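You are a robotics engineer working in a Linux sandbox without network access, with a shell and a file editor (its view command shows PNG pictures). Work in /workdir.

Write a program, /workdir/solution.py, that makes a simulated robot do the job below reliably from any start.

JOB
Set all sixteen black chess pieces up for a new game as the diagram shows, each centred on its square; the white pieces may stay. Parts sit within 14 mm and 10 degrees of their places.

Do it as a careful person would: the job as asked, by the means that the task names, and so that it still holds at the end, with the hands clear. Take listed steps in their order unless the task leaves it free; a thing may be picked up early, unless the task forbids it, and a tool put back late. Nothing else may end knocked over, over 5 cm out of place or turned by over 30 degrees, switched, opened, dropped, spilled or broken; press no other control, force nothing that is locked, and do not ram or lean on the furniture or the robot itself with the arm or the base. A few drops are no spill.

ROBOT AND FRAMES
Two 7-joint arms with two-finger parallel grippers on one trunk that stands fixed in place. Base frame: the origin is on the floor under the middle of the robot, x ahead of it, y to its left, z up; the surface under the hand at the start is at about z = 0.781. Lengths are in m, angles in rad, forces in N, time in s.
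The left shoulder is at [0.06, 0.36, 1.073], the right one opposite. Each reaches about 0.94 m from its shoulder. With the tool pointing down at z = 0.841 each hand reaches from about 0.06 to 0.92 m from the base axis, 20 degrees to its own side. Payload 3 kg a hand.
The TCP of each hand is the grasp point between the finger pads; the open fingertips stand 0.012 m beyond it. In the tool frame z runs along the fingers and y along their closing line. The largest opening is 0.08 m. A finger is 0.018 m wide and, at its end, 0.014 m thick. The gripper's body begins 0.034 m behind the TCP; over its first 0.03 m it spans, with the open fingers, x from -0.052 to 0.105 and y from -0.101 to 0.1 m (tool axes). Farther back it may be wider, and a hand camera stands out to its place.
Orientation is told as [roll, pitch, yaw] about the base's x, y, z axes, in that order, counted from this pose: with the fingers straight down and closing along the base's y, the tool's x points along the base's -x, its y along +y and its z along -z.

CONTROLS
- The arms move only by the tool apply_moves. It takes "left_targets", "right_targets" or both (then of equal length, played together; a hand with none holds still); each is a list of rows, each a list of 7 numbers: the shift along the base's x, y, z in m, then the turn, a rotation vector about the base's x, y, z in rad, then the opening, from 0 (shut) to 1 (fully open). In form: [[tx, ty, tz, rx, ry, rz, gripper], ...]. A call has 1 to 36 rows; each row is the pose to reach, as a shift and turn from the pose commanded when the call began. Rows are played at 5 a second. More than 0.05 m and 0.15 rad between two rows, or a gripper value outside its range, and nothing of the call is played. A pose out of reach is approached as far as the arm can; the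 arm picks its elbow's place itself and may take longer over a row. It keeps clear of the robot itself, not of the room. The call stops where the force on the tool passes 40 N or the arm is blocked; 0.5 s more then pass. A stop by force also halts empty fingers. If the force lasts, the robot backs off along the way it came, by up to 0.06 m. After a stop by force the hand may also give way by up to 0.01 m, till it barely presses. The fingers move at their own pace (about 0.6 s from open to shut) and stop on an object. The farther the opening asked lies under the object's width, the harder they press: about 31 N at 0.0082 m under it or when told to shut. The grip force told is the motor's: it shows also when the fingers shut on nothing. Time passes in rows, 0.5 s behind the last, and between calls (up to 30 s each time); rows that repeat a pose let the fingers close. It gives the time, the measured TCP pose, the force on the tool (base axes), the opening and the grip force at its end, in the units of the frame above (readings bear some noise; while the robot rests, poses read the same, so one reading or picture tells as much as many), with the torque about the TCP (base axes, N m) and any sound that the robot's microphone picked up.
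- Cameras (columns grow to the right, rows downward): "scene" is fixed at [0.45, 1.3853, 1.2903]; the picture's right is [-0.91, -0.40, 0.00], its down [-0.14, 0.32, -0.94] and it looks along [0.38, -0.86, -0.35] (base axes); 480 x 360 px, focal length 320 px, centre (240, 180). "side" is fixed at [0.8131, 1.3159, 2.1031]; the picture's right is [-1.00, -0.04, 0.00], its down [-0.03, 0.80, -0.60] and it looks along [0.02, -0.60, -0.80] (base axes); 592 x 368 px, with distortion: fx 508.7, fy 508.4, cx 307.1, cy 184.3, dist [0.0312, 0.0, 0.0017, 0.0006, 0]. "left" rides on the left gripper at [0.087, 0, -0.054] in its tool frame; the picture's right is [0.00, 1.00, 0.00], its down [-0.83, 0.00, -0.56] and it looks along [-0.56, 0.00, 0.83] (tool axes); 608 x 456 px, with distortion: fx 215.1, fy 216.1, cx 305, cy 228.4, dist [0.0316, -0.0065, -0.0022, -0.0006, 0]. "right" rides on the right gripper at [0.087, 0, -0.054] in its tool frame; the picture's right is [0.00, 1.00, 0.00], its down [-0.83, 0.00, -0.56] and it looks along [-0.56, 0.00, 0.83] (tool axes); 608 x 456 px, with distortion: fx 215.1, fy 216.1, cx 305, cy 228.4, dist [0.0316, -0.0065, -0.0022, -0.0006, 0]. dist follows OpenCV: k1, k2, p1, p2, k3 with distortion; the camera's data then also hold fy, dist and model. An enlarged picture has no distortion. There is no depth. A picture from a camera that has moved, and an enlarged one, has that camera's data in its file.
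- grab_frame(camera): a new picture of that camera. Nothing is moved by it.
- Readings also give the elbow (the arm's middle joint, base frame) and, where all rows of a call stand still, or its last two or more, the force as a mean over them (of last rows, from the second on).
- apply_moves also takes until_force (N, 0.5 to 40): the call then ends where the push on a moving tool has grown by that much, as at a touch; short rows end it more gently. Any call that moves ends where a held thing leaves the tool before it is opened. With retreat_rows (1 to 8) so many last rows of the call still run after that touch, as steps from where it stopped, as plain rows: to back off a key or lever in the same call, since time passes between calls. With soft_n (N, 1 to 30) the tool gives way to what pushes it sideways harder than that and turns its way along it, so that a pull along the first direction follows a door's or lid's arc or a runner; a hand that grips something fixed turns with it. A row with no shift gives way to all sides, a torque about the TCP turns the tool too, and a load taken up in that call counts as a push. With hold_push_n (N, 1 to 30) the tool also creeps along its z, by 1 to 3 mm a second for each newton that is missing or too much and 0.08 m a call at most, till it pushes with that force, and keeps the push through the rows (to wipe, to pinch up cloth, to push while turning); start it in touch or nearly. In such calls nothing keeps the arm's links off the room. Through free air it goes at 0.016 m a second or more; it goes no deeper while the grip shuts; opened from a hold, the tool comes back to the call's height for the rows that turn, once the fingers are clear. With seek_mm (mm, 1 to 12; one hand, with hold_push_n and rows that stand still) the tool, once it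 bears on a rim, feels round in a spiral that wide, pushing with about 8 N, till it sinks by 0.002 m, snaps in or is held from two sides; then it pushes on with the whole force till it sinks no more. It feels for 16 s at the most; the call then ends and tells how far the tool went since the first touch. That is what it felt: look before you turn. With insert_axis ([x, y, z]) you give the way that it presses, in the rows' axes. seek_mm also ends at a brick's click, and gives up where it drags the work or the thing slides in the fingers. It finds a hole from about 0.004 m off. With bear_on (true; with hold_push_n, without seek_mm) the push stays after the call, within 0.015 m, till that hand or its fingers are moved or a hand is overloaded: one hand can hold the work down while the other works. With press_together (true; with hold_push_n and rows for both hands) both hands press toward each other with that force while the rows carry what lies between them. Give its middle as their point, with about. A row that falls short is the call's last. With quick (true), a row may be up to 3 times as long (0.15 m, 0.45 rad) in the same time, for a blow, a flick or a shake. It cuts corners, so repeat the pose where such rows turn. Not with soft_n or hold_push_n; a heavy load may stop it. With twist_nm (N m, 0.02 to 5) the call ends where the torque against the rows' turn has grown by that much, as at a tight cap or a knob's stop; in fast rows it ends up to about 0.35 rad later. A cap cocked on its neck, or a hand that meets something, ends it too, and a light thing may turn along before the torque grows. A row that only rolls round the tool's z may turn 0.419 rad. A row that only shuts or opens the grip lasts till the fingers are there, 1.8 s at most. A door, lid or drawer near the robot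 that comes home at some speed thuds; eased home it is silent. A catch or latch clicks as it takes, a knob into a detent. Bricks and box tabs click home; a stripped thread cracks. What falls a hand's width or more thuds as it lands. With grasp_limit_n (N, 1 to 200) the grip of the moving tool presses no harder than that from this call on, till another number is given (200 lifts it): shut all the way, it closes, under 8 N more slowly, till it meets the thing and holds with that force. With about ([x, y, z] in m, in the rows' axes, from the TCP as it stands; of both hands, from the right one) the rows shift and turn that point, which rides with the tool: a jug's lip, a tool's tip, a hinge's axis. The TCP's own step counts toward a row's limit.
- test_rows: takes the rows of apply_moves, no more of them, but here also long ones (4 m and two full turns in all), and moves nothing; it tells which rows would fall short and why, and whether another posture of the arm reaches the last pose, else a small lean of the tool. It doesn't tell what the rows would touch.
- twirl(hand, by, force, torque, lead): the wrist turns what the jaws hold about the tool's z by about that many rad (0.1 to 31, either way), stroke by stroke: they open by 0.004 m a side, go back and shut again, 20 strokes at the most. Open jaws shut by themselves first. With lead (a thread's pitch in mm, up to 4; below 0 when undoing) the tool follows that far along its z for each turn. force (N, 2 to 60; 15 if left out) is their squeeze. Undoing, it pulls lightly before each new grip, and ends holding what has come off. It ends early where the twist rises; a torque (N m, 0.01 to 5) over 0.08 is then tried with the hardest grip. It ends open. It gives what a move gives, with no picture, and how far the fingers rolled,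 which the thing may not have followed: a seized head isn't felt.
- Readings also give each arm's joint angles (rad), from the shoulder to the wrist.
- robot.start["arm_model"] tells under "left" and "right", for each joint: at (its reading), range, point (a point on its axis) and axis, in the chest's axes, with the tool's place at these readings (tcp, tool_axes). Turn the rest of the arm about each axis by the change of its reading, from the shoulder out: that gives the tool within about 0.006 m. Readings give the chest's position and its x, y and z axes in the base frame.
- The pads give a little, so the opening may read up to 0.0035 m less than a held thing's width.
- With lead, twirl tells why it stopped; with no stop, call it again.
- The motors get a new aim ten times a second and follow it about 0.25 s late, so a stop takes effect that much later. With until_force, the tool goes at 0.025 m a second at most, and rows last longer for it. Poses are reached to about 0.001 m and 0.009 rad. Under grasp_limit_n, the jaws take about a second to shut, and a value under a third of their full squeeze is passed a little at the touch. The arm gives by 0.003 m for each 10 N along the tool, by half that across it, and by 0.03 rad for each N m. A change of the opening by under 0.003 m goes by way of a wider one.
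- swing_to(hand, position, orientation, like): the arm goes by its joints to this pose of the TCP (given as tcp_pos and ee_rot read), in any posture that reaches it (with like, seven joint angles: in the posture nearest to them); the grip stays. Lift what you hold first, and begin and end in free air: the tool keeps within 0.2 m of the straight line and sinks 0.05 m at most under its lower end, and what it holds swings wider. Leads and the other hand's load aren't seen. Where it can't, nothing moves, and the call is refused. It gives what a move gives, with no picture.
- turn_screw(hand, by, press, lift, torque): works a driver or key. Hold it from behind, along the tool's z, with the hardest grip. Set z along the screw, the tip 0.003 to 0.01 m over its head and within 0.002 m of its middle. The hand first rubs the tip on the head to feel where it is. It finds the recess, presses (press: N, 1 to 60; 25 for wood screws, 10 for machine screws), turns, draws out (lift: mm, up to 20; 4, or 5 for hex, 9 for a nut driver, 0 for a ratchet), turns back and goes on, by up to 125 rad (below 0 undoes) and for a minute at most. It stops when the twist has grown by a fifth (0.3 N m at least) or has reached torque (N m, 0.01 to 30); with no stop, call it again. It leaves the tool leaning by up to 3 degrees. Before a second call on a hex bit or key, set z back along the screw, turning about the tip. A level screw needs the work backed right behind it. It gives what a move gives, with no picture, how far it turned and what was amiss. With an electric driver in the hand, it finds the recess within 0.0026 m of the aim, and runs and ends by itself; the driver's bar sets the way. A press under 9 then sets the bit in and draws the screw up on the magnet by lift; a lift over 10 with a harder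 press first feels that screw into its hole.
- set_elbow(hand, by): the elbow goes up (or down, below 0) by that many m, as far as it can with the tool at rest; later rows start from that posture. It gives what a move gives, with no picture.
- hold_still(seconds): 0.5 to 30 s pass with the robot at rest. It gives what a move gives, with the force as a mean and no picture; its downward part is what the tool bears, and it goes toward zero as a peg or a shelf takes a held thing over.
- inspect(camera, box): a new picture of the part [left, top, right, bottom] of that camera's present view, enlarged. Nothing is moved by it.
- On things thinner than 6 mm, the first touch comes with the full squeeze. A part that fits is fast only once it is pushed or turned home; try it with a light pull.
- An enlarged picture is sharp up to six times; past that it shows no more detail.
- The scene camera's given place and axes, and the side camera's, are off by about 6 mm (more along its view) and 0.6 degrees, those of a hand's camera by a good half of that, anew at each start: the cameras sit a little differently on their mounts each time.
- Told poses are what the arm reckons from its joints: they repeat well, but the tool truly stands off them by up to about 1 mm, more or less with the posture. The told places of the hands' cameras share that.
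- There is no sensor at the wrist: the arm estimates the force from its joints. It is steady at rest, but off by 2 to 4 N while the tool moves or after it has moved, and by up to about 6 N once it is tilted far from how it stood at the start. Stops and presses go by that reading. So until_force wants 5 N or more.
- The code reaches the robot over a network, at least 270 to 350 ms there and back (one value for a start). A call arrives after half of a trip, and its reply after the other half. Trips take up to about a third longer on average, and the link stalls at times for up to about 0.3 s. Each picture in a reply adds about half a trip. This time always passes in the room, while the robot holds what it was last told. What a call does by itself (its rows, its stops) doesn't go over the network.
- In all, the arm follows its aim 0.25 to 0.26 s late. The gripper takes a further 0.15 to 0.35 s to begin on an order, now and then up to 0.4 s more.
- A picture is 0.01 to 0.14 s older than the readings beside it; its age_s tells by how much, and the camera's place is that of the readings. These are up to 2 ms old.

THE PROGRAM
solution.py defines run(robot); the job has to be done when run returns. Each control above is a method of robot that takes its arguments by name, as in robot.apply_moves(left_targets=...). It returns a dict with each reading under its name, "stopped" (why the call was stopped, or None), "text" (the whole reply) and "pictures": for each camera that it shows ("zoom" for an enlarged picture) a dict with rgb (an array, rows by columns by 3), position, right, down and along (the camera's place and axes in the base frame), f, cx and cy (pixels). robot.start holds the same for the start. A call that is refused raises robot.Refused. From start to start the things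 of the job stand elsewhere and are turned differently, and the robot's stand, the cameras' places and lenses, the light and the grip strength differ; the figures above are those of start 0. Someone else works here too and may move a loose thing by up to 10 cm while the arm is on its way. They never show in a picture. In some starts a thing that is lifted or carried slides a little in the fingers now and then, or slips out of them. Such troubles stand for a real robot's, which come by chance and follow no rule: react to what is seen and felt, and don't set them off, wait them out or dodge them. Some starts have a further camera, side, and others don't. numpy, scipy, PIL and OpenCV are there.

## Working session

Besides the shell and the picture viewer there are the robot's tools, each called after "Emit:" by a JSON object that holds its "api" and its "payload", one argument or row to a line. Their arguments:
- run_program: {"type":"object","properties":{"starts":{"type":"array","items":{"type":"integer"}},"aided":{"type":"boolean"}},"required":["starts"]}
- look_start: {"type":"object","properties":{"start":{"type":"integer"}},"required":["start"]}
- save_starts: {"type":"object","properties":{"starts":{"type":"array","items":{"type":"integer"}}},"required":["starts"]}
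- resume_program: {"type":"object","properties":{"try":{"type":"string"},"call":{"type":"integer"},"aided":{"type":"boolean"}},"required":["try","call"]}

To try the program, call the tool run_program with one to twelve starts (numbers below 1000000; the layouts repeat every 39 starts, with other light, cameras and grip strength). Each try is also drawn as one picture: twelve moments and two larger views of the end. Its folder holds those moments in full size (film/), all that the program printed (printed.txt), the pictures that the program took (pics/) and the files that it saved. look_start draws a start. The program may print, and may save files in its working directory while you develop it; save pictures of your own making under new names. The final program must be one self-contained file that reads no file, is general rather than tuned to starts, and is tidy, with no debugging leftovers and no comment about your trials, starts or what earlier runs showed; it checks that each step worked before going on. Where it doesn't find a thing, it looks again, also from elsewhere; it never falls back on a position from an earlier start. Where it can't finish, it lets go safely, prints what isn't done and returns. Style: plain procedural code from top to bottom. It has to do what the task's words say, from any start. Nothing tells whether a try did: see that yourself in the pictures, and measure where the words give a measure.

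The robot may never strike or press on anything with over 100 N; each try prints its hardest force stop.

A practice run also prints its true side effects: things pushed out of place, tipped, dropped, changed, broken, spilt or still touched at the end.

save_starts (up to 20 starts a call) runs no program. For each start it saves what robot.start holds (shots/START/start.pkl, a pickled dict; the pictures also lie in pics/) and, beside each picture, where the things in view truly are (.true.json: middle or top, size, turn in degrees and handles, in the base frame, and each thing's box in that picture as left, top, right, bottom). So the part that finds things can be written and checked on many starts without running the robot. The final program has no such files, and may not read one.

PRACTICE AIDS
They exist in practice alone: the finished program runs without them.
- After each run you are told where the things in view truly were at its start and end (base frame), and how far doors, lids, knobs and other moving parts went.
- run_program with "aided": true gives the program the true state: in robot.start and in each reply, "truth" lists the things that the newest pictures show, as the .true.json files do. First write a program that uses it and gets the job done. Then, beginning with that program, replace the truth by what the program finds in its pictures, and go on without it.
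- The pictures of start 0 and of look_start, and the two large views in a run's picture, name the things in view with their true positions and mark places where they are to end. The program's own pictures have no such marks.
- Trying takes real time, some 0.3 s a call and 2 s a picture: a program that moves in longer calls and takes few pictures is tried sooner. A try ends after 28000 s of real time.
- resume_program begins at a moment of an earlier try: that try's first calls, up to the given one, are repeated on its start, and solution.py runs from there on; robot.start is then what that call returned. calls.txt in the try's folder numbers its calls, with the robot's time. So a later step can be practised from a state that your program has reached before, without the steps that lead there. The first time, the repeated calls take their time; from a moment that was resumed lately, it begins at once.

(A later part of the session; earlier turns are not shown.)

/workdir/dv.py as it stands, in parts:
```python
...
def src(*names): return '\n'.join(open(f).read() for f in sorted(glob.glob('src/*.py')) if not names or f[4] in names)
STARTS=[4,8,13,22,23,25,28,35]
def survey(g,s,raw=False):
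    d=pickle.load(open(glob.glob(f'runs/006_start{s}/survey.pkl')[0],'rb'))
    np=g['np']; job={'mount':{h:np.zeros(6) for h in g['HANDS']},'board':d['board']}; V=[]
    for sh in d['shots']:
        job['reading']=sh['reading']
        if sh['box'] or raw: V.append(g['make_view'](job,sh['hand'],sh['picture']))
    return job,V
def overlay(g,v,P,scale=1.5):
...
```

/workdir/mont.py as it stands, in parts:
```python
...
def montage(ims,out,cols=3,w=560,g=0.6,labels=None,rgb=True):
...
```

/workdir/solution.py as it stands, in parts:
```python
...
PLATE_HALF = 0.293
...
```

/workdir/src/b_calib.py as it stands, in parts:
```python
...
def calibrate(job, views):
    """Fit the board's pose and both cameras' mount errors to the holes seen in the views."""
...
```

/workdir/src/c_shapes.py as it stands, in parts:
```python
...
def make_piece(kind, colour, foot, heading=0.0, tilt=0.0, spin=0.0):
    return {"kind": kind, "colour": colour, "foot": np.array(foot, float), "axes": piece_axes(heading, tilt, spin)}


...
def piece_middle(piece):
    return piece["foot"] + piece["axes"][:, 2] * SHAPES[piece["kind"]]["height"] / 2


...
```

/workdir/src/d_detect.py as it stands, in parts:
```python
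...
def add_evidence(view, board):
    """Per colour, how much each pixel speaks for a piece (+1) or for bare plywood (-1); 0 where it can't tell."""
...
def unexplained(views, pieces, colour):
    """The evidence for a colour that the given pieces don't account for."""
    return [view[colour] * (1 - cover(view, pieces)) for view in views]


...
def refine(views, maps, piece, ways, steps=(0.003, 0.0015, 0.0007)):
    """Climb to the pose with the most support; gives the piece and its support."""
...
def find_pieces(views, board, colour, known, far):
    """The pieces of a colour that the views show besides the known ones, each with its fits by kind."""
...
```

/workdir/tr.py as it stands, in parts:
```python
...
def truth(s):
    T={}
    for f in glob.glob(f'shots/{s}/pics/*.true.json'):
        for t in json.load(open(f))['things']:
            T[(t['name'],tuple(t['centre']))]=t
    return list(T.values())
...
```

```bash
cd /workdir; cat src/b_calib.py src/c_shapes.py
```

```text
def hole_points():
    rank, file, offset = np.meshgrid(np.arange(8), np.arange(8), (-HOLE_STEP, 0, HOLE_STEP))
    return np.c_[((rank - 3.5) * PITCH + offset).ravel(), ((file - 3.5) * PITCH).ravel(), np.zeros(rank.size)]


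def dot_response(view):
    level = log_brightness(view)
    response = cv2.GaussianBlur(level, (0, 0), 3.5) - cv2.GaussianBlur(level, (0, 0), 1.2)
    around = cv2.morphologyEx(cv2.GaussianBlur(level, (0, 0), 1.2), cv2.MORPH_CLOSE, np.ones((9, 9)))
    alone = cv2.dilate(around, np.ones((5, 5))) - cv2.erode(around, np.ones((5, 5))) < 0.25
    return np.where(view["free"] & alone, response, 0).astype(np.float32)


def find_dots(response):
    """Sub-pixel places of the small dark dots in a picture."""
    peaks = (response == cv2.dilate(response, np.ones((5, 5)))) & (response > 0.035)
    peaks[:2] = peaks[-2:] = peaks[:, :2] = peaks[:, -2:] = False
    v, u = np.nonzero(peaks)
    middle = response[v, u]
    shifts = [0.5 * (a - b) / (a + b - 2 * middle - 1e-9)
              for a, b in ((response[v, u - 1], response[v, u + 1]), (response[v - 1, u], response[v + 1, u]))]
    return np.c_[u + shifts[0], v + shifts[1]]


def match_holes(view, board):
    """Pairs of a hole of the board and its dot in the picture, found by sliding the hole pattern."""
    holes = hole_points()
    response = dot_response(view)
    dots = find_dots(response)
    if len(dots) < 12:
        return holes[:0], dots[:0]
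    steps = np.arange(-0.013, 0.0131, 0.001)
    trials = np.array(list(itertools.product(steps, steps, [0.0])))
    soft = cv2.dilate(np.minimum(response, 0.1), np.ones((3, 3)))
    best = (-np.inf, None)
    for lift in (-0.008, -0.004, 0.0, 0.004, 0.008):
        points = to_base(board, holes)[None] + trials[:, None] + lift * UP
        scores = sample(soft, project(view, points)[0]).sum(1)
        if scores.max() > best[0]:
            best = (scores.max(), points[np.argmax(scores)])
    distance, index = cKDTree(dots).query(project(view, best[1])[0])
    near = distance < 2.5
    return holes[near], dots[index[near]]


def calibrate(job, views):
    """Fit the board's pose and both cameras' mount errors to the holes seen in the views."""
    guess = job["board"]

    def unpack(x):
        return x[:4], dict(zip(HANDS, x[4:].reshape(2, 6)))

    def misfit(x, pairs):
        board, mounts = unpack(x)
        parts = [(project(view, to_base(board, holes), camera_of(view, mounts[view["hand"]]))[0] - dots).ravel()
                 for view, (holes, dots) in zip(views, pairs)]
        prior = np.r_[(board[2] - PLATE_Z - BOARD_STEP) / 0.0002, x[4:] / np.tile([0.003] * 3 + [0.006] * 3, 2)]
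        return np.concatenate(parts + [prior])

    x = np.r_[guess, job["mount"]["right"], job["mount"]["left"]]
    for _ in range(2):
        pairs = [match_holes(view, x[:4]) for view in views]
        x = least_squares(misfit, x, args=(pairs,), loss="soft_l1", f_scale=0.7, x_scale="jac").x
        job["board"], job["mount"] = unpack(x)
        for view in views:
            view["camera"] = camera_of(view, job["mount"][view["hand"]])
    errors = np.abs(misfit(x, pairs)[:-13])
    return len(errors) // 2, float(np.median(errors)) if len(errors) else np.inf


# Each turned shape is a stack of convex parts, listed as (height, radius) in mm.
PROFILES = {
    "pawn": [[(0, 12.5), (6, 12.5), (9, 10.5), (11.5, 6.8)], [(11.5, 6.8), (16, 4.3)], [(16, 4.3), (26, 2.6)],
             [(25.5, 4), (27, 7.4), (29.5, 3)], [(30, 3), (32.5, 5.7), (37, 7.2), (41.5, 5.5), (44, 1.5)]],
    "rook": [[(0, 14), (6, 14), (10, 12), (15, 9.5)], [(15, 8.4), (40, 6.5)], [(39, 6.5), (42, 8.7), (53, 10)]],
    "knight": [[(0, 14.5), (7, 14.5), (11, 10.5)]],
    "bishop": [[(0, 14), (6, 14), (10, 12), (15, 9.5), (18, 7)], [(18, 7), (25, 4.8), (34, 4)],
               [(33.5, 5), (35, 9.8), (37.5, 5.3)], [(37, 4.6), (44, 6.5), (49, 7.2), (54, 5.8), (60, 2.4)],
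               [(60, 2.4), (63, 3.4), (66, 1.5)]],
    "queen": [[(0, 16), (7, 16), (11, 13.5), (15, 10.7), (19, 8)], [(19, 8), (27, 5.3)], [(27, 5.3), (45, 4)],
              [(44, 5), (46, 10.6), (49, 6.3)], [(49, 6), (60, 5.6)], [(58, 5.4), (68, 8.8), (72, 2.5)],
              [(72, 2.3), (74, 2.6), (76, 1.5)]],
    "king": [[(0, 16.5), (8, 16.5), (12, 14), (17, 11.3), (21, 8.5)], [(21, 8.5), (30, 5.6)], [(30, 5.6), (50, 4.4)],
             [(49, 5), (51, 11.2), (54, 6.6)], [(54, 6.2), (63, 5.6)], [(62, 5.5), (72, 8.8), (75.5, 3.5)],
             [(75, 2), (81, 3.5), (86, 2)]],
}
# The knight's body faces +x; its convex parts are listed as (x, height, half thickness) in mm.
KNIGHT_BODY = [
    [(-10, 11, 7), (10, 11, 7), (-14, 20, 3), (-8, 18, 10.5), (9, 18, 10.5), (14.5, 19, 5),
     (-15, 36, 3), (-9, 36, 7), (4, 37, 6)],
    [(-15, 36, 3), (-9, 36, 7), (4, 37, 6), (-13, 47, 3), (-7, 55, 4), (-2, 58.5, 5.5), (4, 59, 6), (7, 50, 6)],
    [(3, 39, 6), (5, 53, 6), (17.5, 43, 4), (15, 36.5, 4)],
]
KINDS = tuple(PROFILES)
LYING_TILT = {"pawn": 99, "rook": 95, "knight": 95, "bishop": 98, "queen": 96, "king": 97}
BACK_RANK = ("rook", "knight", "bishop", "queen", "king", "bishop", "knight", "rook")


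def rings(profile, count):
    angles = np.arange(count) * 2 * np.pi / count
    return np.array([(r * np.cos(a), r * np.sin(a), h) for h, r in profile for a in angles]) / 1000


def build_shape(kind):
    """Corner points of the convex parts, and a cloud of surface points, in the piece's own frame."""
    parts = [rings(profile, 14) for profile in PROFILES[kind]]
    cloud = []
    for profile in PROFILES[kind]:
        heights, radii = np.array(profile).T
        levels = np.union1d(heights, np.arange(heights[0], heights[-1], 7.0))
        cloud.append(rings(zip(levels, np.interp(levels, heights, radii)), 10))
    if kind == "knight":
        for body in KNIGHT_BODY:
            part = np.array([(x, s * t, h) for x, h, t in body for s in (1, -1)]) / 1000
            parts.append(part)
            cloud.append(((part[:, None] + part[None]) / 2).reshape(-1, 3))
    cloud = np.vstack(cloud)
    cloud = cloud[np.unique(np.round(cloud / 0.004), axis=0, return_index=True)[1]]
    points = np.vstack(parts)
    return {"points": points, "splits": np.cumsum([len(p) for p in parts])[:-1], "cloud": cloud,
            "height": points[:, 2].max(), "radius": PROFILES[kind][0][0][1] / 1000}


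SHAPES = {kind: build_shape(kind) for kind in KINDS}


def surface_z(board, place):
    """Height of what lies under a point: the board, the plate or the table."""
    reach = np.abs(to_board(board, place)[..., :2]).max(-1)
    return board[2] - np.where(reach < BOARD_HALF, 0.0, np.where(reach < PLATE_HALF, BOARD_STEP, TABLE_DROP))


def piece_axes(heading, tilt, spin):
    """Axes of a piece that is spun about its own axis, then tipped toward a heading."""
    ch, sh, ct, st, cs, ss = (f(a) for a in (heading, tilt, spin) for f in (np.cos, np.sin))
    return (np.array([[ch, -sh, 0], [sh, ch, 0], [0, 0, 1]]) @ np.array([[ct, 0, st], [0, 1, 0], [-st, 0, ct]])
            @ np.array([[cs, -ss, 0], [ss, cs, 0], [0, 0, 1]]))


def make_piece(kind, colour, foot, heading=0.0, tilt=0.0, spin=0.0):
    return {"kind": kind, "colour": colour, "foot": np.array(foot, float), "axes": piece_axes(heading, tilt, spin)}


def piece_points(piece, which="cloud"):
    return piece["foot"] + SHAPES[piece["kind"]][which] @ piece["axes"].T


def piece_middle(piece):
    return piece["foot"] + piece["axes"][:, 2] * SHAPES[piece["kind"]]["height"] / 2


def tilt_of(piece):
    return np.arccos(np.clip(piece["axes"][2, 2], -1, 1))


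def silhouette(view, piece):
    """The window of the picture that a piece covers and its mask there; None if it is out of view."""
    pixels, depth = project(view, piece_points(piece, "points"))
    height, width = view["free"].shape
    left, top = np.maximum(pixels.min(0).astype(int) - 1, 0)
    right, bottom = np.minimum(pixels.max(0).astype(int) + 3, (width, height))
    if right <= left or bottom <= top or depth.min() < 0.02:
        return None
    mask = np.zeros((bottom - top, right - left), np.uint8)
    corners = np.round((pixels - (left, top)) * 16).astype(np.int32)
    edges = (0, *SHAPES[piece["kind"]]["splits"], len(corners))
    for first, last in zip(edges, edges[1:]):
        cv2.fillConvexPoly(mask, cv2.convexHull(corners[first:last]), 1, cv2.LINE_8, 4)
    return (slice(top, bottom), slice(left, right)), mask


def cover(view, pieces):
    """Mask of the pixels that any of the pieces covers."""
    covered = np.zeros(view["free"].shape, np.uint8)
    for piece in pieces:
        shown = silhouette(view, piece)
        if shown:
            covered[shown[0]] |= shown[1]
    return covered
```

```bash
cd /workdir; cat src/d_detect.py; cat dv.py tr.py t5.py mont.py; cat solution.py | tail -60
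```

```text
def ground_points(view, board, drop):
    """Board-frame x and y of the point that each pixel shows on a level plane below the board's top."""
    place, axes = view["camera"]
    height, width = view["free"].shape
    v, u = np.mgrid[:height, :width].astype(np.float32)
    rays = np.stack([(u - view["cx"]) / view["fx"], (v - view["cy"]) / view["fy"], np.ones_like(u)], -1)
    rays = rays @ (axes @ turn(UP, board[3]))
    eye = to_board(board, place)
    length = (eye[2] + drop) / np.maximum(-rays[..., 2], 1e-3)
    return eye[0] + length * rays[..., 0], eye[1] + length * rays[..., 1]


def against_backdrop(levels, mask):
    """Log colours relative to a smooth backdrop, fitted to the lighter of the masked pixels."""
    height, width = mask.shape
    v, u = np.mgrid[-1:1:height * 1j, -1:1:width * 1j].astype(np.float32)
    terms = np.stack([u ** i * v ** j for i in range(4) for j in range(4 - i)], -1)
    rows, values = terms[::4, ::4][mask[::4, ::4]], levels[::4, ::4][mask[::4, ::4]]
    keep = values.mean(1) > np.percentile(values.mean(1), 70) - 0.5
    for limit in (0.25, 0.15, 0.08, 0.06):
        weights = np.linalg.lstsq(rows[keep], values[keep], rcond=1e-4)[0]
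        keep = (values - rows @ weights).mean(1) > -limit
    return levels - terms @ weights


def add_evidence(view, board):
    """Per colour, how much each pixel speaks for a piece (+1) or for bare plywood (-1); 0 where it can't tell."""
    top = np.maximum(*np.abs(ground_points(view, board, 0.0)))
    x, y = ground_points(view, board, BOARD_STEP)
    low = np.maximum(np.abs(x), np.abs(y))
    plywood = view["free"] & (low < PLATE_HALF - 0.003)
    view["black"], view["white"] = np.zeros((2, *plywood.shape), np.float32)
    if plywood.sum() < 4000:
        return
    colours = against_backdrop(np.log(cv2.GaussianBlur(view["rgb"].astype(np.float32), (0, 0), 0.8) + 2), plywood)
    light = colours.mean(2)
    yellow = cv2.GaussianBlur((colours[..., 0] + colours[..., 1]) / 2 - colours[..., 2], (0, 0), 0.8)
    black = np.clip((-light - 2 * yellow - 0.85) / 0.3, -1, 1)
    white = np.clip((yellow - 0.08 * light - 0.095) / 0.05, -1, 1)
    rim = (top > BOARD_HALF - 0.002) & (low < BOARD_HALF + 0.003)
    label = (x < -0.255) & (np.abs(y) < 0.06)
    near_black = cv2.dilate((black > 0).astype(np.uint8), np.ones((5, 5))) > 0
    view["black"] = np.where(plywood & ~(rim & (black > 0)) & (white < 0.5), black, 0).astype(np.float32)
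    view["white"] = np.where(plywood & ~rim & ~label & ~near_black, white, 0).astype(np.float32)


def unexplained(views, pieces, colour):
    """The evidence for a colour that the given pieces don't account for."""
    return [view[colour] * (1 - cover(view, pieces)) for view in views]


def pixel_area(view, place):
    """Square millimetres that one pixel spans at a place."""
    return (1000 * (place - view["camera"][0]) @ view["camera"][1][2] / view["fx"]) ** 2


def support(views, maps, piece, absolute=False):
    """The evidence under a piece's silhouettes, in square millimetres."""
    total = 0.0
    for view, evidence in zip(views, maps):
        shown = silhouette(view, piece)
        if shown:
            patch = evidence[shown[0]]
            weight = view.get("weight") or pixel_area(view, piece["foot"])
            total += weight * float(np.vdot(np.abs(patch) if absolute else patch, shown[1]))
    return total


def purity(views, maps, piece):
    return support(views, maps, piece) / (support(views, maps, piece, True) + 20)


def nudged(piece, way, amount):
    """The piece shifted along a base axis (0-2), turned about one (3-5) or spun about its own (6)."""
    if way < 3:
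        return dict(piece, foot=piece["foot"] + amount * np.eye(3)[way])
    height = SHAPES[piece["kind"]]["height"]
    pivot = piece["foot"] + 0.35 * height * piece["axes"][:, 2]
    if way == 6:
        spin = turn(piece["axes"][:, 2], amount / 0.012)
    else:
        spin = turn(np.eye(3)[way - 3], amount / (0.45 * height))
    return dict(piece, foot=pivot + spin @ (piece["foot"] - pivot), axes=spin @ piece["axes"])


def refine(views, maps, piece, ways, steps=(0.003, 0.0015, 0.0007)):
    """Climb to the pose with the most support; gives the piece and its support."""
    views = [dict(view, weight=pixel_area(view, piece["foot"])) for view in views]
    ways = tuple(ways) + ((6,) if piece["kind"] == "knight" else ())
    best = support(views, maps, piece)
    for step in steps:
        for _ in range(6):
            before = best
            for way in ways:
                for sign in (1, -1):
                    trial = nudged(piece, way, sign * step)
                    gain = support(views, maps, trial)
                    if gain > best:
                        piece, best = trial, gain
                        break
            if best == before:
                break
    return piece, best


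def standing_fits(views, maps, board, seed, colour, kinds):
    fits = {}
    for kind in kinds:
        spins = np.arange(8) * np.pi / 4 if kind == "knight" else [0.0]
        trials = [make_piece(kind, colour, seed, spin=spin) for spin in spins]
        trials.sort(key=lambda trial: -support(views, maps, trial))
        fits[kind] = max((refine(views, maps, trial, (0, 1), (0.003, 0.0015)) for trial in trials[:2]),
                         key=lambda fit: fit[1])
        if kind == "pawn":
            seed = fits[kind][0]["foot"]
    return fits


def lying_piece(board, kind, colour, place, along, heading, spin):
    """A piece on its side, with the point `along` its axis above the given place."""
    piece = make_piece(kind, colour, (0, 0, 0), heading, np.radians(LYING_TILT[kind]), spin)
    piece["foot"] = place - along * piece["axes"][:, 2]
    piece["foot"][2] += surface_z(board, place) - piece_points(piece, "points")[:, 2].min()
    return piece


def lying_fits(views, maps, board, seed, colour, kinds):
    fits = {}
    for kind in kinds:
        spins = np.radians([90, -90, 0]) if kind == "knight" else [0.0]
        spots = (0.006, 0.45 * SHAPES[kind]["height"], 0.8 * SHAPES[kind]["height"])
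        trials = [lying_piece(board, kind, colour, seed, along, heading, spin)
                  for along in spots for heading in np.arange(16) * np.pi / 8 for spin in spins]
        trials.sort(key=lambda trial: -support(views, maps, trial))
        rough = max((refine(views, maps, trial, (0, 1, 5), (0.005, 0.0025)) for trial in trials[:3]),
                    key=lambda fit: fit[1])
        fits[kind] = refine(views, maps, rough[0], range(6), (0.002, 0.001))
    return fits


def fits_at(views, maps, board, seed, colour, kinds=KINDS):
    """For each kind, the pose near a place that best explains the evidence, with its support."""
    fits = standing_fits(views, maps, board, seed, colour, kinds)
    piece = max(fits.values(), key=lambda fit: fit[1])[0]
    if purity(views, maps, piece) < (0.7 if colour == "black" else 0.35):
        for kind, fit in lying_fits(views, maps, board, seed, colour, kinds).items():
            fits[kind] = max(fits[kind], fit, key=lambda fit: fit[1])
    return fits


def seed_places(views, maps, board, far):
    """Places where the views agree that something of a piece is just above the ground, best first."""
    xs, ys = np.arange(-PLATE_HALF, far, 0.002), np.arange(-PLATE_HALF, PLATE_HALF, 0.002)
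    grid = to_base(board, np.stack([*np.meshgrid(xs, ys, indexing="ij"), np.zeros((len(xs), len(ys)))], -1))
    grid[..., 2] = surface_z(board, grid)
    votes = np.array([sample(evidence, project(view, grid + 0.007 * UP)[0]) for view, evidence in zip(views, maps)])
    score = cv2.GaussianBlur(votes.sum(0) / (np.abs(votes).sum(0) + 0.7), (0, 0), 2.5)
    peaks = (score == cv2.dilate(score, np.ones((9, 9)))) & (score > 0.15)
    return grid[peaks][np.argsort(-score[peaks])]


def find_pieces(views, board, colour, known, far):
    """The pieces of a colour that the views show besides the known ones, each with its fits by kind."""
    found, tried = [], []
    for _ in range(2):
        maps = unexplained(views, known + [piece for piece, _ in found], colour)
        for seed in seed_places(views, maps, board, far):
            if any(np.linalg.norm(seed - other) < 0.005 for other in tried):
                continue
            tried.append(seed)
            probe = make_piece("pawn", colour, seed)
            if support(views, maps, probe, True) < 400 or purity(views, maps, probe) < -0.35:
                continue
            fits = fits_at(views, maps, board, seed, colour)
            piece, gain = max(fits.values(), key=lambda fit: fit[1])
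            if gain > 450 and purity(views, maps, piece) > 0.35:
                found.append((piece, fits))
                maps = [evidence * (1 - cover(view, [piece])) for view, evidence in zip(views, maps)]
    return found
import glob,pickle,time,sys,json
from tr import truth
from mont import montage,gam
def src(*names): return '\n'.join(open(f).read() for f in sorted(glob.glob('src/*.py')) if not names or f[4] in names)
STARTS=[4,8,13,22,23,25,28,35]
def survey(g,s,raw=False):
    d=pickle.load(open(glob.glob(f'runs/006_start{s}/survey.pkl')[0],'rb'))
    np=g['np']; job={'mount':{h:np.zeros(6) for h in g['HANDS']},'board':d['board']}; V=[]
    for sh in d['shots']:
        job['reading']=sh['reading']
        if sh['box'] or raw: V.append(g['make_view'](job,sh['hand'],sh['picture']))
    return job,V
def overlay(g,v,P,scale=1.5):
    np,cv2=g['np'],g['cv2']
    im=cv2.resize(gam(v['rgb']),None,fx=scale,fy=scale)
    for p in P:
        m=g['cover'](v,[p]); cs,_=cv2.findContours(cv2.resize(m,None,fx=scale,fy=scale,interpolation=0),cv2.RETR_LIST,cv2.CHAIN_APPROX_NONE)
        cv2.drawContours(im,cs,-1,(255,0,0) if p['colour']=='black' else (0,120,255),1)
        u=g['project'](v,p['foot'])[0]*scale
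        if abs(u).max()<3000: cv2.putText(im,'N' if p['kind']=='knight' else p['kind'][0].upper(),(int(u[0]),int(u[1])),0,0.45,(0,255,0),1)
    return im
def compare(g,P,T):
    np=g['np']; out=[]; worst=0
    for t in T:
        d=[np.linalg.norm(g['piece_middle'](p)-t['centre']) for p in P]; p=P[int(np.argmin(d))]; e=min(d)*1000; tl=np.degrees(g['tilt_of'](p))
        yaw=np.degrees(np.arctan2(p['axes'][1,0],p['axes'][0,0])); dy=(yaw-t['yaw']+180)%360-180
        if p['kind']!=t['name'][6:] or e>2.5 or abs(tl-t['tilt'])>3 or t['tilt']>5 or (p['kind']=='knight' and abs(dy)>5): out.append(f"{t['name'][6:]}->{p['kind']} e{e:.1f} tilt{t['tilt']}/{tl:.0f}"+(f" dyaw{dy:.0f}" if p['kind']=='knight' else ''))
        else: worst=max(worst,e)
    return f'n{len(P)} worst {worst:.1f} '+' | '.join(out)
import json,glob,pickle,numpy as np
def truth(s):
    T={}
    for f in glob.glob(f'shots/{s}/pics/*.true.json'):
        for t in json.load(open(f))['things']:
            T[(t['name'],tuple(t['centre']))]=t
    return list(T.values())
def load(s): return pickle.load(open(f'shots/{s}/start.pkl','rb'))
if __name__=='__main__':
  for s in range(20):
    T=truth(s); d=load(s)
    print(s,len(T),list(d['pictures']),d['left_tcp_pos'],d['right_tcp_pos'],d['chest position'])
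    print('   ',' | '.join(f"{t['name'][6:8]} {t['centre'][0]:.3f},{t['centre'][1]:.3f}"+(f" z{t['foot_top_z'][0]}" if t['foot_top_z'][0]!=T[0]['foot_top_z'][0] or t is T[0] else '')+(f" tilt{t['tilt']}" if t['tilt'] else '')+(f" y{t['yaw']:.0f}" if 'kni' in t['name'] else '') for t in T))
from dv import *
exec(src('a','b','c','d'))
np.set_printoptions(suppress=True,linewidth=200,precision=3)
for s in map(int,sys.argv[1:]):
    job,V=survey(globals(),s); calibrate(job,V); b=job['board']; t=time.time()
    for v in V: add_evidence(v,b)
    t1=time.time(); F=find_pieces(V,b,'black',[],PLATE_HALF); P=[p for p,_ in F]; t2=time.time()
    W=find_pieces(V,b,'white',P,0.165); t3=time.time()
    print(s,compare(globals(),P,truth(s)),'t',round(t1-t,1),round(t2-t1,1),round(t3-t2,1))
    mg=lambda F:[(p['kind'][:2],round(sorted(f[1] for f in fs.values())[-2]/max(f[1] for f in fs.values()),2)) for p,fs in F]
    print('   purity',np.array([purity(V,[v['black'] for v in V],p) for p in P]).round(2),'second',[m for m in mg(F) if m[1]>0.9])
    print('   white',[(p['kind'],(to_board(b,p['foot'])[:2]*1000).round().astype(int).tolist(),int(np.degrees(tilt_of(p))),round(float(purity(V,[v['white'] for v in V],p)),2)) for p,_ in W])
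    montage([overlay(globals(),V[k],P+[p for p,_ in W]) for k in (0,1,4,5)],f'v/det{s}.png',2,912,g=1)
import cv2,numpy as np,pickle
def gam(im,g=0.6): return (255*(im/255.)**g).astype(np.uint8)
def montage(ims,out,cols=3,w=560,g=0.6,labels=None,rgb=True):
    L=[]
    for i,im in enumerate(ims):
        if im.ndim==2: im=np.dstack([im]*3)
        im=cv2.resize(np.ascontiguousarray(im[...,::-1] if rgb else im),(w,int(w*ims[0].shape[0]/ims[0].shape[1])),interpolation=cv2.INTER_AREA if w<im.shape[1] else cv2.INTER_CUBIC); im=gam(im,g)
        cv2.putText(im,str(labels[i] if labels else i),(4,18),0,0.6,(0,255,255),1); L.append(im)
    while len(L)%cols: L.append(L[0]*0)
    cv2.imwrite(out,np.vstack([np.hstack(L[i:i+cols]) for i in range(0,len(L),cols)]))
    return cv2.remap(image, pixels[..., 0], pixels[..., 1], cv2.INTER_LINEAR,
                     borderMode=cv2.BORDER_CONSTANT, borderValue=outside)


def log_brightness(view):
    return np.log(view["rgb"].astype(np.float32).mean(2) + 5)


def to_base(board, local):
    """Base-frame points from points in the board's frame (origin: middle of its top)."""
    return np.asarray(local, float) @ turn(UP, board[3]).T + board[:3]


def to_board(board, points):
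    return (np.asarray(points, float) - board[:3]) @ turn(UP, board[3])


def find_plate(views):
    """Coarse pose of the pale square plate under the board, and the contrast along its edges."""
    cell, reach = 0.003, 130
    xs, ys = np.arange(0.2, 1.45, cell), np.arange(-0.75, 0.75, cell)
    ground = np.stack([*np.meshgrid(xs, ys, indexing="ij"), np.full((len(xs), len(ys)), PLATE_Z)], -1)
    images = [np.where(view["free"], log_brightness(view), np.nan).astype(np.float32) for view in views]
    slopes = []
    for normal in 0.004 * np.eye(3)[:2]:
        steps = np.array([sample(image, project(view, ground + normal)[0], np.nan)
                          - sample(image, project(view, ground - normal)[0], np.nan)
                          for view, image in zip(views, images)])
        seen = np.maximum(np.isfinite(steps).sum(0), 1)
        slopes.append((np.nansum(np.clip(steps, -0.5, 0.5), 0) / seen).astype(np.float32))
    best = (0.0, None)
    for yaw in np.radians(np.arange(-15, 15.1, 1.0)):
        axes, score = turn(UP, yaw).T, 0.0
        for k in (0, 1):
            kernel = np.zeros((2 * reach + 1, 2 * reach + 1), np.float32)
            for sign in (1, -1):
                edge = PLATE_HALF * (sign * axes[k] + np.linspace(-1, 1, 200)[:, None] * axes[1 - k])
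                np.add.at(kernel, tuple(np.round(edge[:, :2] / cell).astype(int).T + reach), -sign / 800)
            score = score + cv2.filter2D(slopes[k], -1, kernel, borderType=cv2.BORDER_CONSTANT)
        i, j = np.unravel_index(np.argmax(score), score.shape)
        if score[i, j] > best[0]:
            best = (float(score[i, j]), np.array([xs[i], ys[j], PLATE_Z + BOARD_STEP, yaw]))
    return best

import pickle
def run(robot):
    job={'robot':robot,'reading':robot.start,'mount':{h:np.zeros(6) for h in HANDS}}
    V=[make_view(job,h,robot.start['pictures'][h]) for h in HANDS]
    sc,b=find_plate(V); out=[]
    def shot(h,box):
        r=robot.inspect(camera=h,box=box) if box else robot.grab_frame(camera=h)
        out.append(dict(hand=h,picture=list(r['pictures'].values())[0],reading={k:v for k,v in job['reading'].items() if k not in('pictures','text')},box=box))
    for h in HANDS:
        s=SIDE[h]; o='left' if h=='right' else 'right'
        move(job,o,[0.4,-s*0.42,1.08],tool_axes(0),0.08)
        for k,(x,y,z,yaw,lean) in enumerate([(-0.20,0.11,1.05,0,0),(-0.10,0.24,1.02,-65,0),(-0.22,0.0,1.0,35,0),(-0.33,0.1,0.98,-10,18)]):
            move(job,h,[b[0]+x,b[1]+s*y,z],tool_axes(np.radians(s*yaw),np.radians(lean)),0.08)
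            if k==0: shot(h,None)
            shot(h,[90,0,518,321] if k<3 else [130,40,478,301])
    pickle.dump(dict(shots=out,board=b),open('survey.pkl','wb'))
```

```bash
cd /workdir; cat exlib.py; python t5.py 4 23 2>&1 | tail -12; python -c "
from tr import *
for t in truth(4): print(t)" | head -5
```

```text
import numpy as np, pickle, time
from scipy.spatial.transform import Rotation as Rot
R0=np.diag([-1.,1,-1])
S={}
def pose(h):
    r=S['r']; return np.array(r[h+'_tcp_pos']), Rot.from_euler('xyz',r[h+'_ee_rot']).as_matrix()@R0
def ori(yaw=0,pitch=0,roll=0):
    return Rot.from_euler('xyz',[roll,pitch,yaw],degrees=True).as_matrix()@R0
def rows_to(h,p,R,g,step=0.045,astep=0.14):
    p0,Ra=pose(h); rv=Rot.from_matrix(R@Ra.T).as_rotvec(); d=np.array(p)-p0
    n=int(max(1,np.ceil(np.linalg.norm(d)/step),np.ceil(np.linalg.norm(rv)/astep)))
    return [list(map(float,[*(d*k/n),*(rv*k/n),g])) for k in range(1,n+1)]
def go(robot,h,p,R,g=1.0,step=0.045,**kw):
    rows=rows_to(h,p,R,g,step)
    S['r']=r=robot.apply_moves(**{h+'_targets':rows[:36]},**kw)
    p1,R1=pose(h)
    print('go',h,np.round(p,4),'err',np.round((p1-p)*1000,1),np.round(np.degrees(Rot.from_matrix(R1@R.T).magnitude()),2),r['stopped'],'t',r['t'],'q',r[h+'_joint angles'],'gap',r[h+'_finger_gap'],'F',r[h+'_force'],list(r['pictures']))
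    return r
PICS=[]
def snap(robot,cam,box=None,tag=''):
    r=robot.inspect(camera=cam,box=box) if box else robot.grab_frame(camera=cam)
    p=dict(list(r['pictures'].values())[0]); p['cam']=cam; p['tag']=tag; p['box']=box
    p['reading']={k:v for k,v in S['r'].items() if k not in('pictures','text','truth')}; p['truth']=r.get('truth')
    PICS.append(p); return r
def dump(): pickle.dump(PICS,open('pics.pkl','wb'))
CAMP=np.array([0.087,0,-0.054]); CAMR=np.array([[0,1,0],[-0.827,0,-0.562],[-0.562,0,0.827]])
def pix(h,P):
    p,R=pose(h); c=CAMR@(R.T@(np.array(P)-p)-CAMP); return 305+215*c[0]/c[2],228+216*c[1]/c[2],c[2]
def zoom(robot,h,P,size,tag=''):
    u,v,z=pix(h,P); w=max(51,215*size/z/2*1.33); hh=w*0.75
    u=np.clip(u,w,608-w); v=np.clip(v,hh,456-hh)
    return snap(robot,h,[int(u-w),int(v-hh),int(u+w),int(v+hh)],tag)
4 n18 worst 2.5 knight->knight e2.4 tilt0/0 dyaw57 | king->king e1.2 tilt97/97 | knight->knight e3.5 tilt0/0 dyaw-6 | pawn->pawn e1.8 tilt99/104 | pawn->pawn e3.2 tilt0/0 t 0.7 6.9 0.8
   purity [0.74 0.83 0.72 0.87 0.8  0.73 0.78 0.82 0.77 0.74 0.88 0.76 0.74 0.71 0.64 0.7  0.92 0.87] second [('ro', np.float64(0.93)), ('bi', np.float64(0.94)), ('ro', np.float64(0.97)), ('qu', np.float64(0.92)), ('kn', np.float64(0.91)), ('ki', np.float64(1.0)), ('ro', np.float64(0.97))]
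   white [('knight', [83, 82], 0, 0.85), ('knight', [71, -153], 0, 0.85), ('pawn', [-27, -82], 0, 0.54), ('pawn', [138, -133], 0, 0.66), ('pawn', [-76, -22], 0, 0.6), ('pawn', [134, 134], 0, 0.52), ('pawn', [134, -80], 0, 0.57), ('pawn', [136, 29], 0, 0.53)]
23 n16 worst 2.4 rook->rook e2.6 tilt0/0 | knight->knight e4.1 tilt99/93 dyaw-175 | bishop->pawn e11.2 tilt0/0 | queen->queen e2.7 tilt0/0 | king->king e2.6 tilt0/0 | knight->knight e4.3 tilt0/0 dyaw-1 | rook->rook e2.6 tilt0/0 | pawn->pawn e3.2 tilt0/0 | pawn->pawn e3.1 tilt0/0 | pawn->pawn e2.7 tilt0/0 | pawn->pawn e3.1 tilt0/0 | pawn->pawn e5.5 tilt99/104 t 0.6 7.1 0.8
   purity [0.73 0.78 0.73 0.8  0.87 0.86 0.81 0.94 0.72 0.71 0.66 0.66 0.62 0.66 0.87 0.64] second [('qu', np.float64(0.94)), ('kn', np.float64(0.96)), ('ro', np.float64(0.95)), ('ro', np.float64(0.98)), ('pa', np.float64(0.94)), ('ki', np.float64(1.0))]
   white [('knight', [82, 82], 0, 0.87), ('knight', [65, -132], 0, 0.84), ('pawn', [135, -134], 0, 0.72), ('pawn', [-76, -23], 0, 0.64), ('pawn', [-28, -82], 0, 0.54), ('pawn', [135, -80], 0, 0.56), ('pawn', [136, 28], 0, 0.51), ('pawn', [134, 134], 0, 0.45)]
{'name': 'black rook', 'centre': [0.805, 0.213, 0.818], 'size': [0.028, 0.028, 0.053], 'yaw': 144.0, 'tilt': 0, 'foot_top_z': [0.791, 0.844], 'box': [234, 253, 251, 279]}
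{'name': 'black knight', 'centre': [0.8, 0.284, 0.82], 'size': [0.032, 0.029, 0.059], 'yaw': 107.0, 'tilt': 0, 'foot_top_z': [0.791, 0.85], 'box': [266, 251, 282, 277]}
{'name': 'black bishop', 'centre': [0.813, 0.124, 0.824], 'size': [0.028, 0.028, 0.066], 'yaw': -8.0, 'tilt': 0, 'foot_top_z': [0.791, 0.857], 'box': [192, 256, 212, 284]}
{'name': 'black queen', 'centre': [0.859, 0.042, 0.829], 'size': [0.032, 0.032, 0.076], 'yaw': 40.0, 'tilt': 0, 'foot_top_z': [0.791, 0.867], 'box': [154, 270, 183, 303]}
{'name': 'black king', 'centre': [0.52, 0.208, 0.793], 'size': [0.033, 0.033, 0.086], 'yaw': -98.0, 'tilt': 97, 'foot_top_z': [0.765, 0.822], 'box': [196, 76, 227, 145]}
```

```bash
cd /workdir; cat > t6.py <<'EOF'
from dv import *
exec(src('a','b','c','d'))
s=int(sys.argv[1])
job,V=survey(globals(),s); calibrate(job,V); b=job['board']
for v in V: add_evidence(v,b)
F=find_pieces(V,b,'black',[],PLATE_HALF); P=[p for p,_ in F]
for t in truth(s):
    p=min(P,key=lambda p:np.linalg.norm(piece_middle(p)-t['centre']))
    print(t['name'],p['kind'],((piece_middle(p)-t['centre'])*1000).round(1))
ims=[]
for k in (0,3,5):
    v=V[k]; ims.append(overlay(globals(),v,P,1.5))
    e=((v['black']+1)*127).astype(np.uint8); ims.append(overlay(globals(),dict(v,rgb=np.dstack([e]*3)),P,1.5))
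montage(ims,'v/ev.png',2,912,g=1)
EOF
python t6.py 23
```

```text
black rook rook [-2.5  0.3 -0.6]
black knight knight [-2.8  3.   0.3]
black bishop pawn [ -1.    0.9 -11.1]
black queen queen [-1.9  1.8 -0.1]
black king king [-2.6 -0.4 -0.1]
black bishop bishop [-1.8  1.6 -0.1]
black knight knight [-3.3  2.7  0.4]
black rook rook [-1.9  1.6 -0.6]
black pawn pawn [-3.2 -0.3 -0.1]
black pawn pawn [-1.6  0.7 -0.1]
black pawn pawn [-3.  -0.3 -0.1]
black pawn pawn [-2.5  1.2 -0.1]
black pawn pawn [-1.9  0.8 -0.1]
black pawn pawn [-1.7  1.3 -0.1]
black pawn pawn [-2.8  1.3 -0.1]
black pawn pawn [-4.4  3.3 -0.9]
```

View /workdir/v/ev.png

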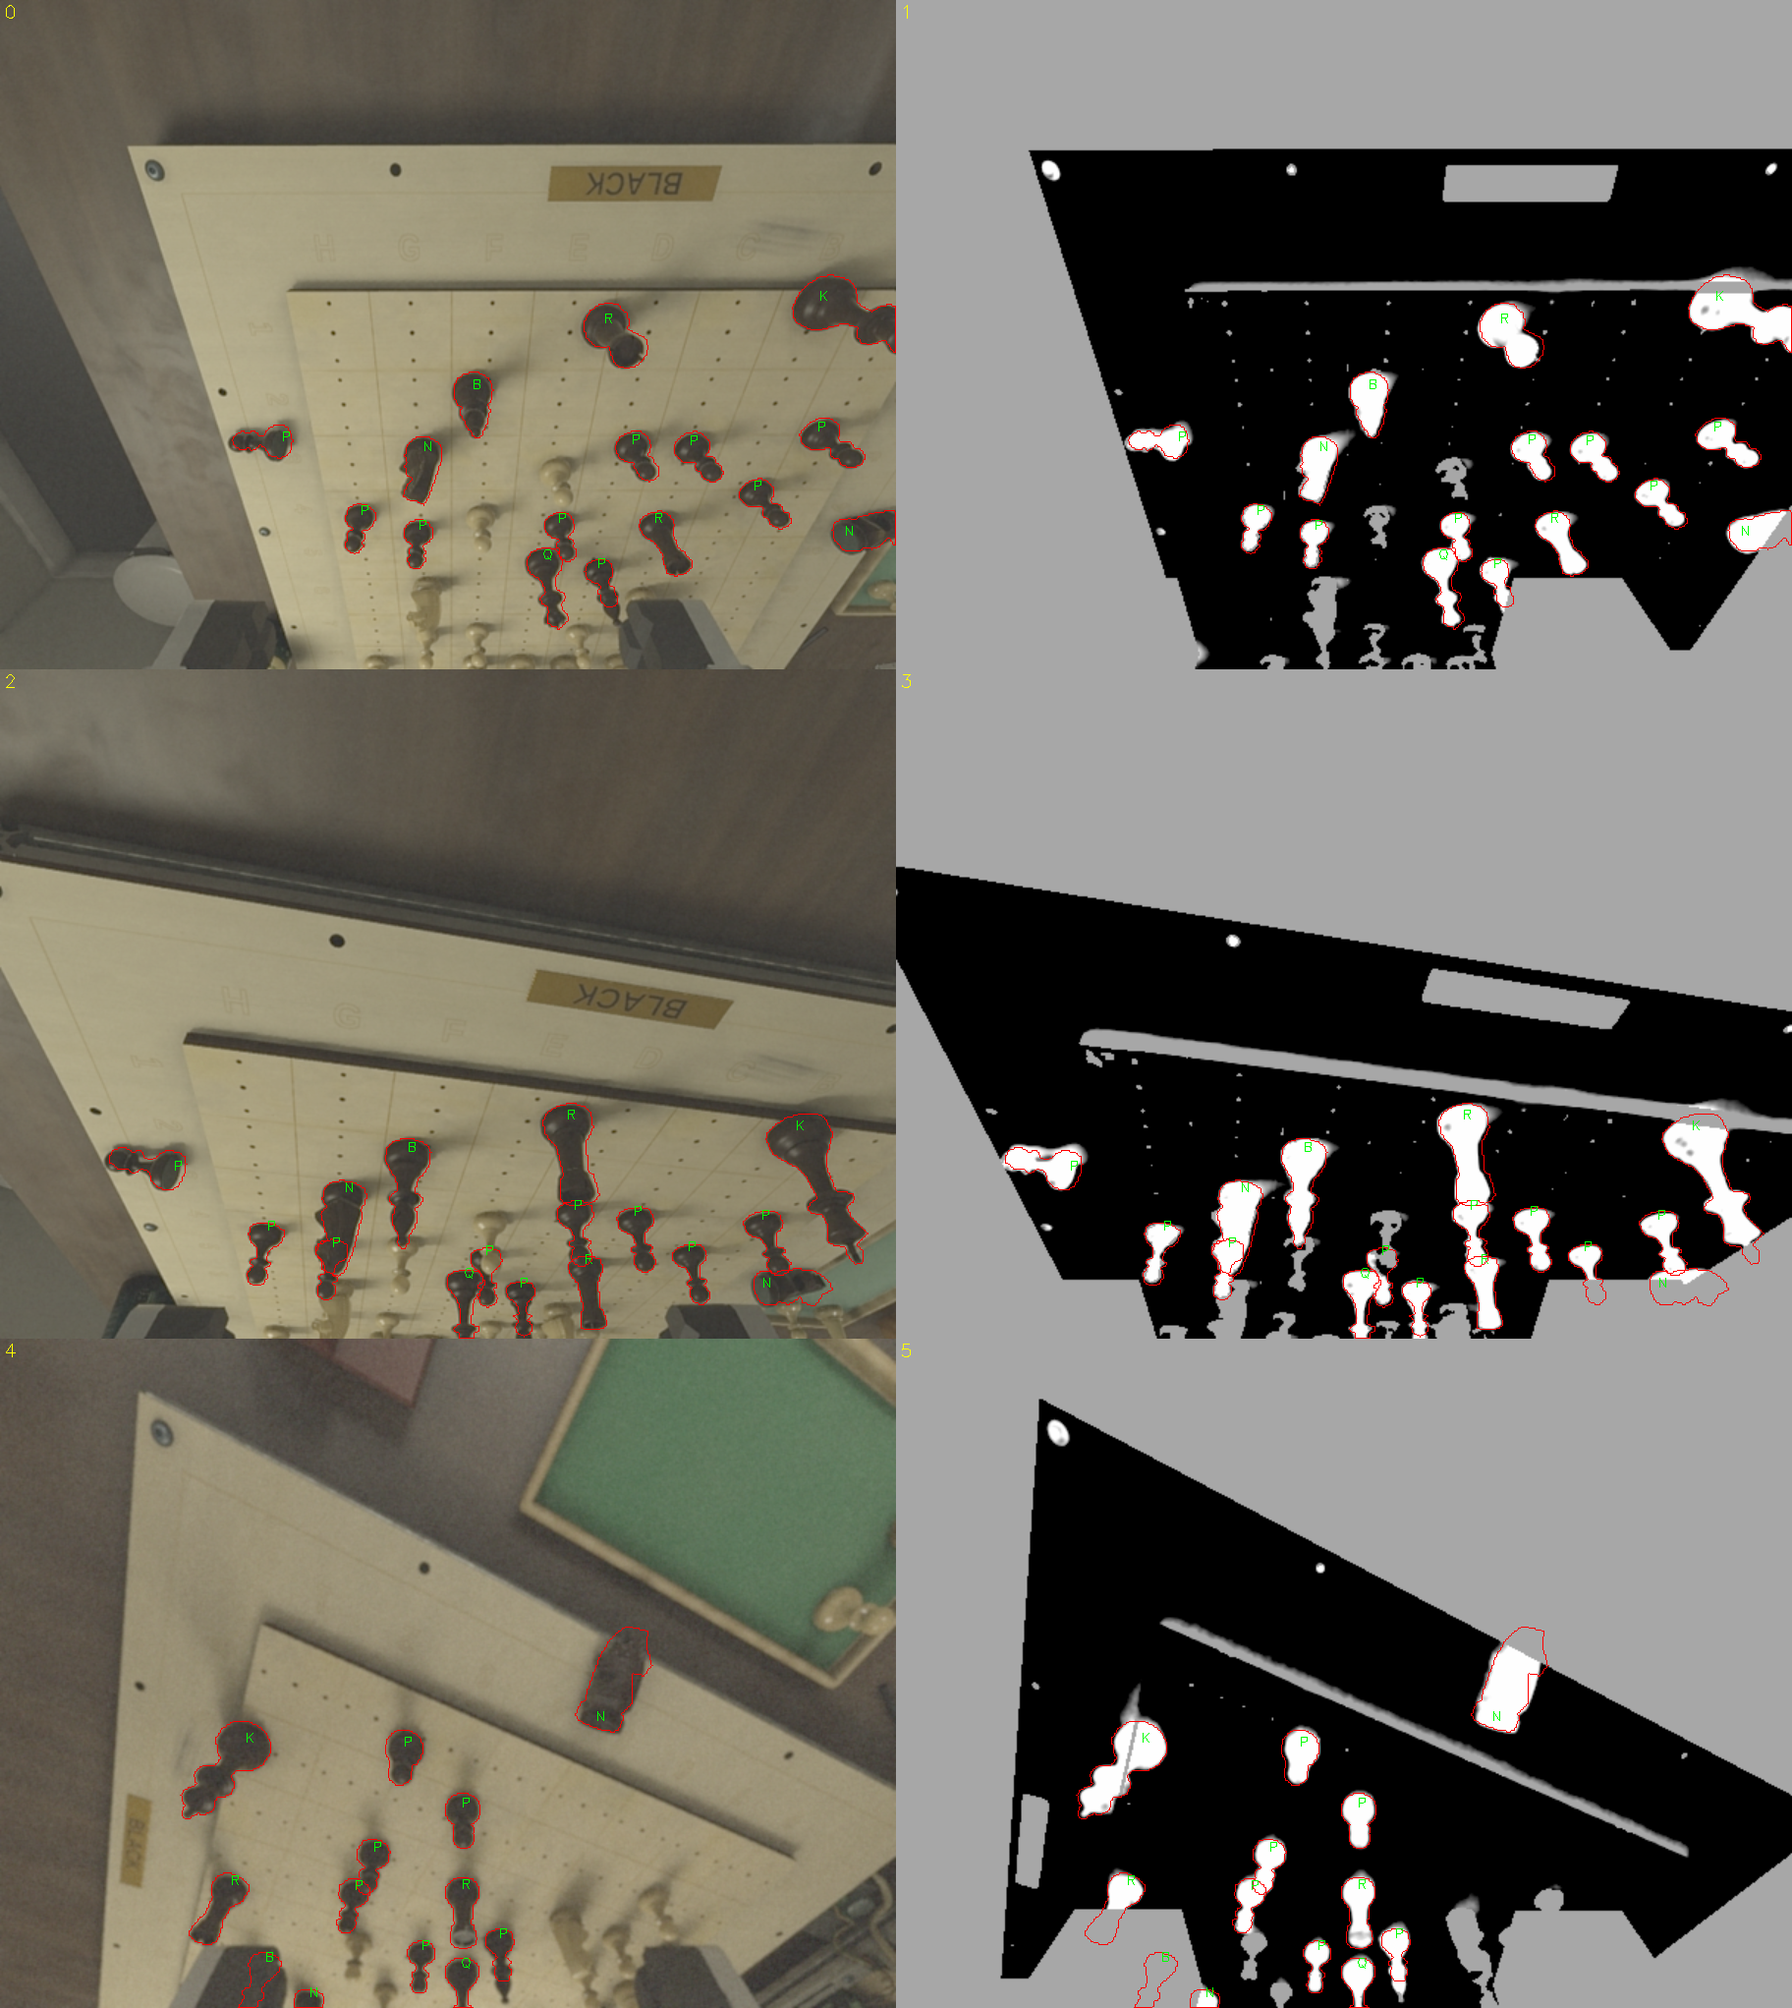

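```bash
cd /workdir; cat > t7.py <<'EOF'
from dv import *
exec(src('a','b','c','d'))
np.set_printoptions(suppress=True,linewidth=200,precision=2)
for s in STARTS:
    job,V=survey(globals(),s); n=calibrate(job,V); b=job['board']
    for v in V: add_evidence(v,b)
    T=[t for t in truth(s) if t['tilt']==0 and 'knight' not in t['name']]
    P=[make_piece(t['name'][6:],'black',[*t['centre'][:2],t['foot_top_z'][0]]) for t in T]
    D=[];DV=[]
    for p in P:
        maps=unexplained(V,[q for q in P if q is not p],'black')
        q,_=refine(V,maps,p,(0,1),(0.002,0.001,0.0005,0.00025)); D.append((q['foot']-p['foot'])[:2]*1000)
    D=np.array(D)
    print(s,n,b*1000,'bias',D.mean(0),'sd',D.std(0), job['mount']['right']*1000,job['mount']['left']*1000)
    for hs in ([0,1,2,3],[4,5,6,7]):
        D=[]
        VV=[V[k] for k in hs]
        for p in P:
            maps=unexplained(VV,[q for q in P if q is not p],'black')
            q,_=refine(VV,maps,p,(0,1),(0.002,0.001,0.0005,0.00025)); D.append((q['foot']-p['foot'])[:2]*1000)
        print('    ',np.median(D,0))
EOF
python t7.py
```

```text
4 (768, 0.17433621031335633) [800.69  99.47 791.31  -2.6 ] bias [0.08 0.75] sd [0.94 0.29] [-1.27  0.21 -1.29 -1.21  1.28 -0.31] [ 3.99  2.29 -2.15  3.92  2.45  1.67]
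     [0.  0.5]
     [-0.25  1.  ]
8 (796, 0.09936239518307843) [850.6   50.19 791.09  -1.36] bias [0.05 1.  ] sd [0.83 0.34] [-1.54 -1.34  1.   -1.21 -1.49 -2.15] [ 1.47 -1.28 -1.56 -5.74  6.35  2.9 ]
     [0. 1.]
     [0. 1.]
13 (733, 0.2966240582414059) [800.14   0.79 791.03  -2.95] bias [-0.5   1.84] sd [0.96 0.55] [-1.33  3.15 -2.27  0.98  0.67 -2.28] [-1.04 -0.42  1.02  4.5   2.17  1.22]
     [-1.12  2.  ]
     [-0.25  1.63]
22 (786, 0.240328978343598) [799.3   47.85 790.99   1.67] bias [-1.32 -1.52] sd [0.58 0.49] [-2.22 -2.4  10.45 -0.05  4.84 -4.42] [-2.16 -2.26  1.3  -1.96  8.01 -8.05]
     [-1.25 -1.5 ]
     [-1.5 -1.5]
23 (736, 0.16695111738397372) [798.57 -99.69 790.89   1.26] bias [-1.96  1.  ] sd [0.54 0.54] [ 0.65  0.82 -2.22 -9.29  0.34  3.29] [-2.13 -0.24 -1.24 -1.72 -3.    0.49]
     [-2.25  0.75]
     [-2.25  1.  ]
25 (766, 0.17521457704572185) [799.11  -0.52 791.09   2.17] bias [-1.57  0.3 ] sd [0.43 0.35] [-1.6  -4.78 -2.3   0.11 -1.39 -6.77] [ 0.2   1.66  2.36  2.6   1.57 -2.67]
     [-1.5  0. ]
     [-1.75  0.5 ]
28 (784, 0.137853845210671) [799.89   0.04 791.82  -2.52] bias [0.08 0.71] sd [0.68 0.48] [ 2.95  2.12  8.26 -5.09 -8.88 -4.29] [ 1.56  2.05 -3.52 -1.89  2.18 12.26]
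     [0.37 1.  ]
     [0.25 0.5 ]
35 (771, 0.19713592783728018) [799.9    0.47 791.03  -3.56] bias [-0.6   1.62] sd [0.91 0.45] [ 0.64  2.87 -1.59 -8.14 -7.22  9.45] [-2.65 -1.55 -1.33  3.54 -4.52  7.16]
     [-1.   1.5]
     [-0.75  1.75]
```

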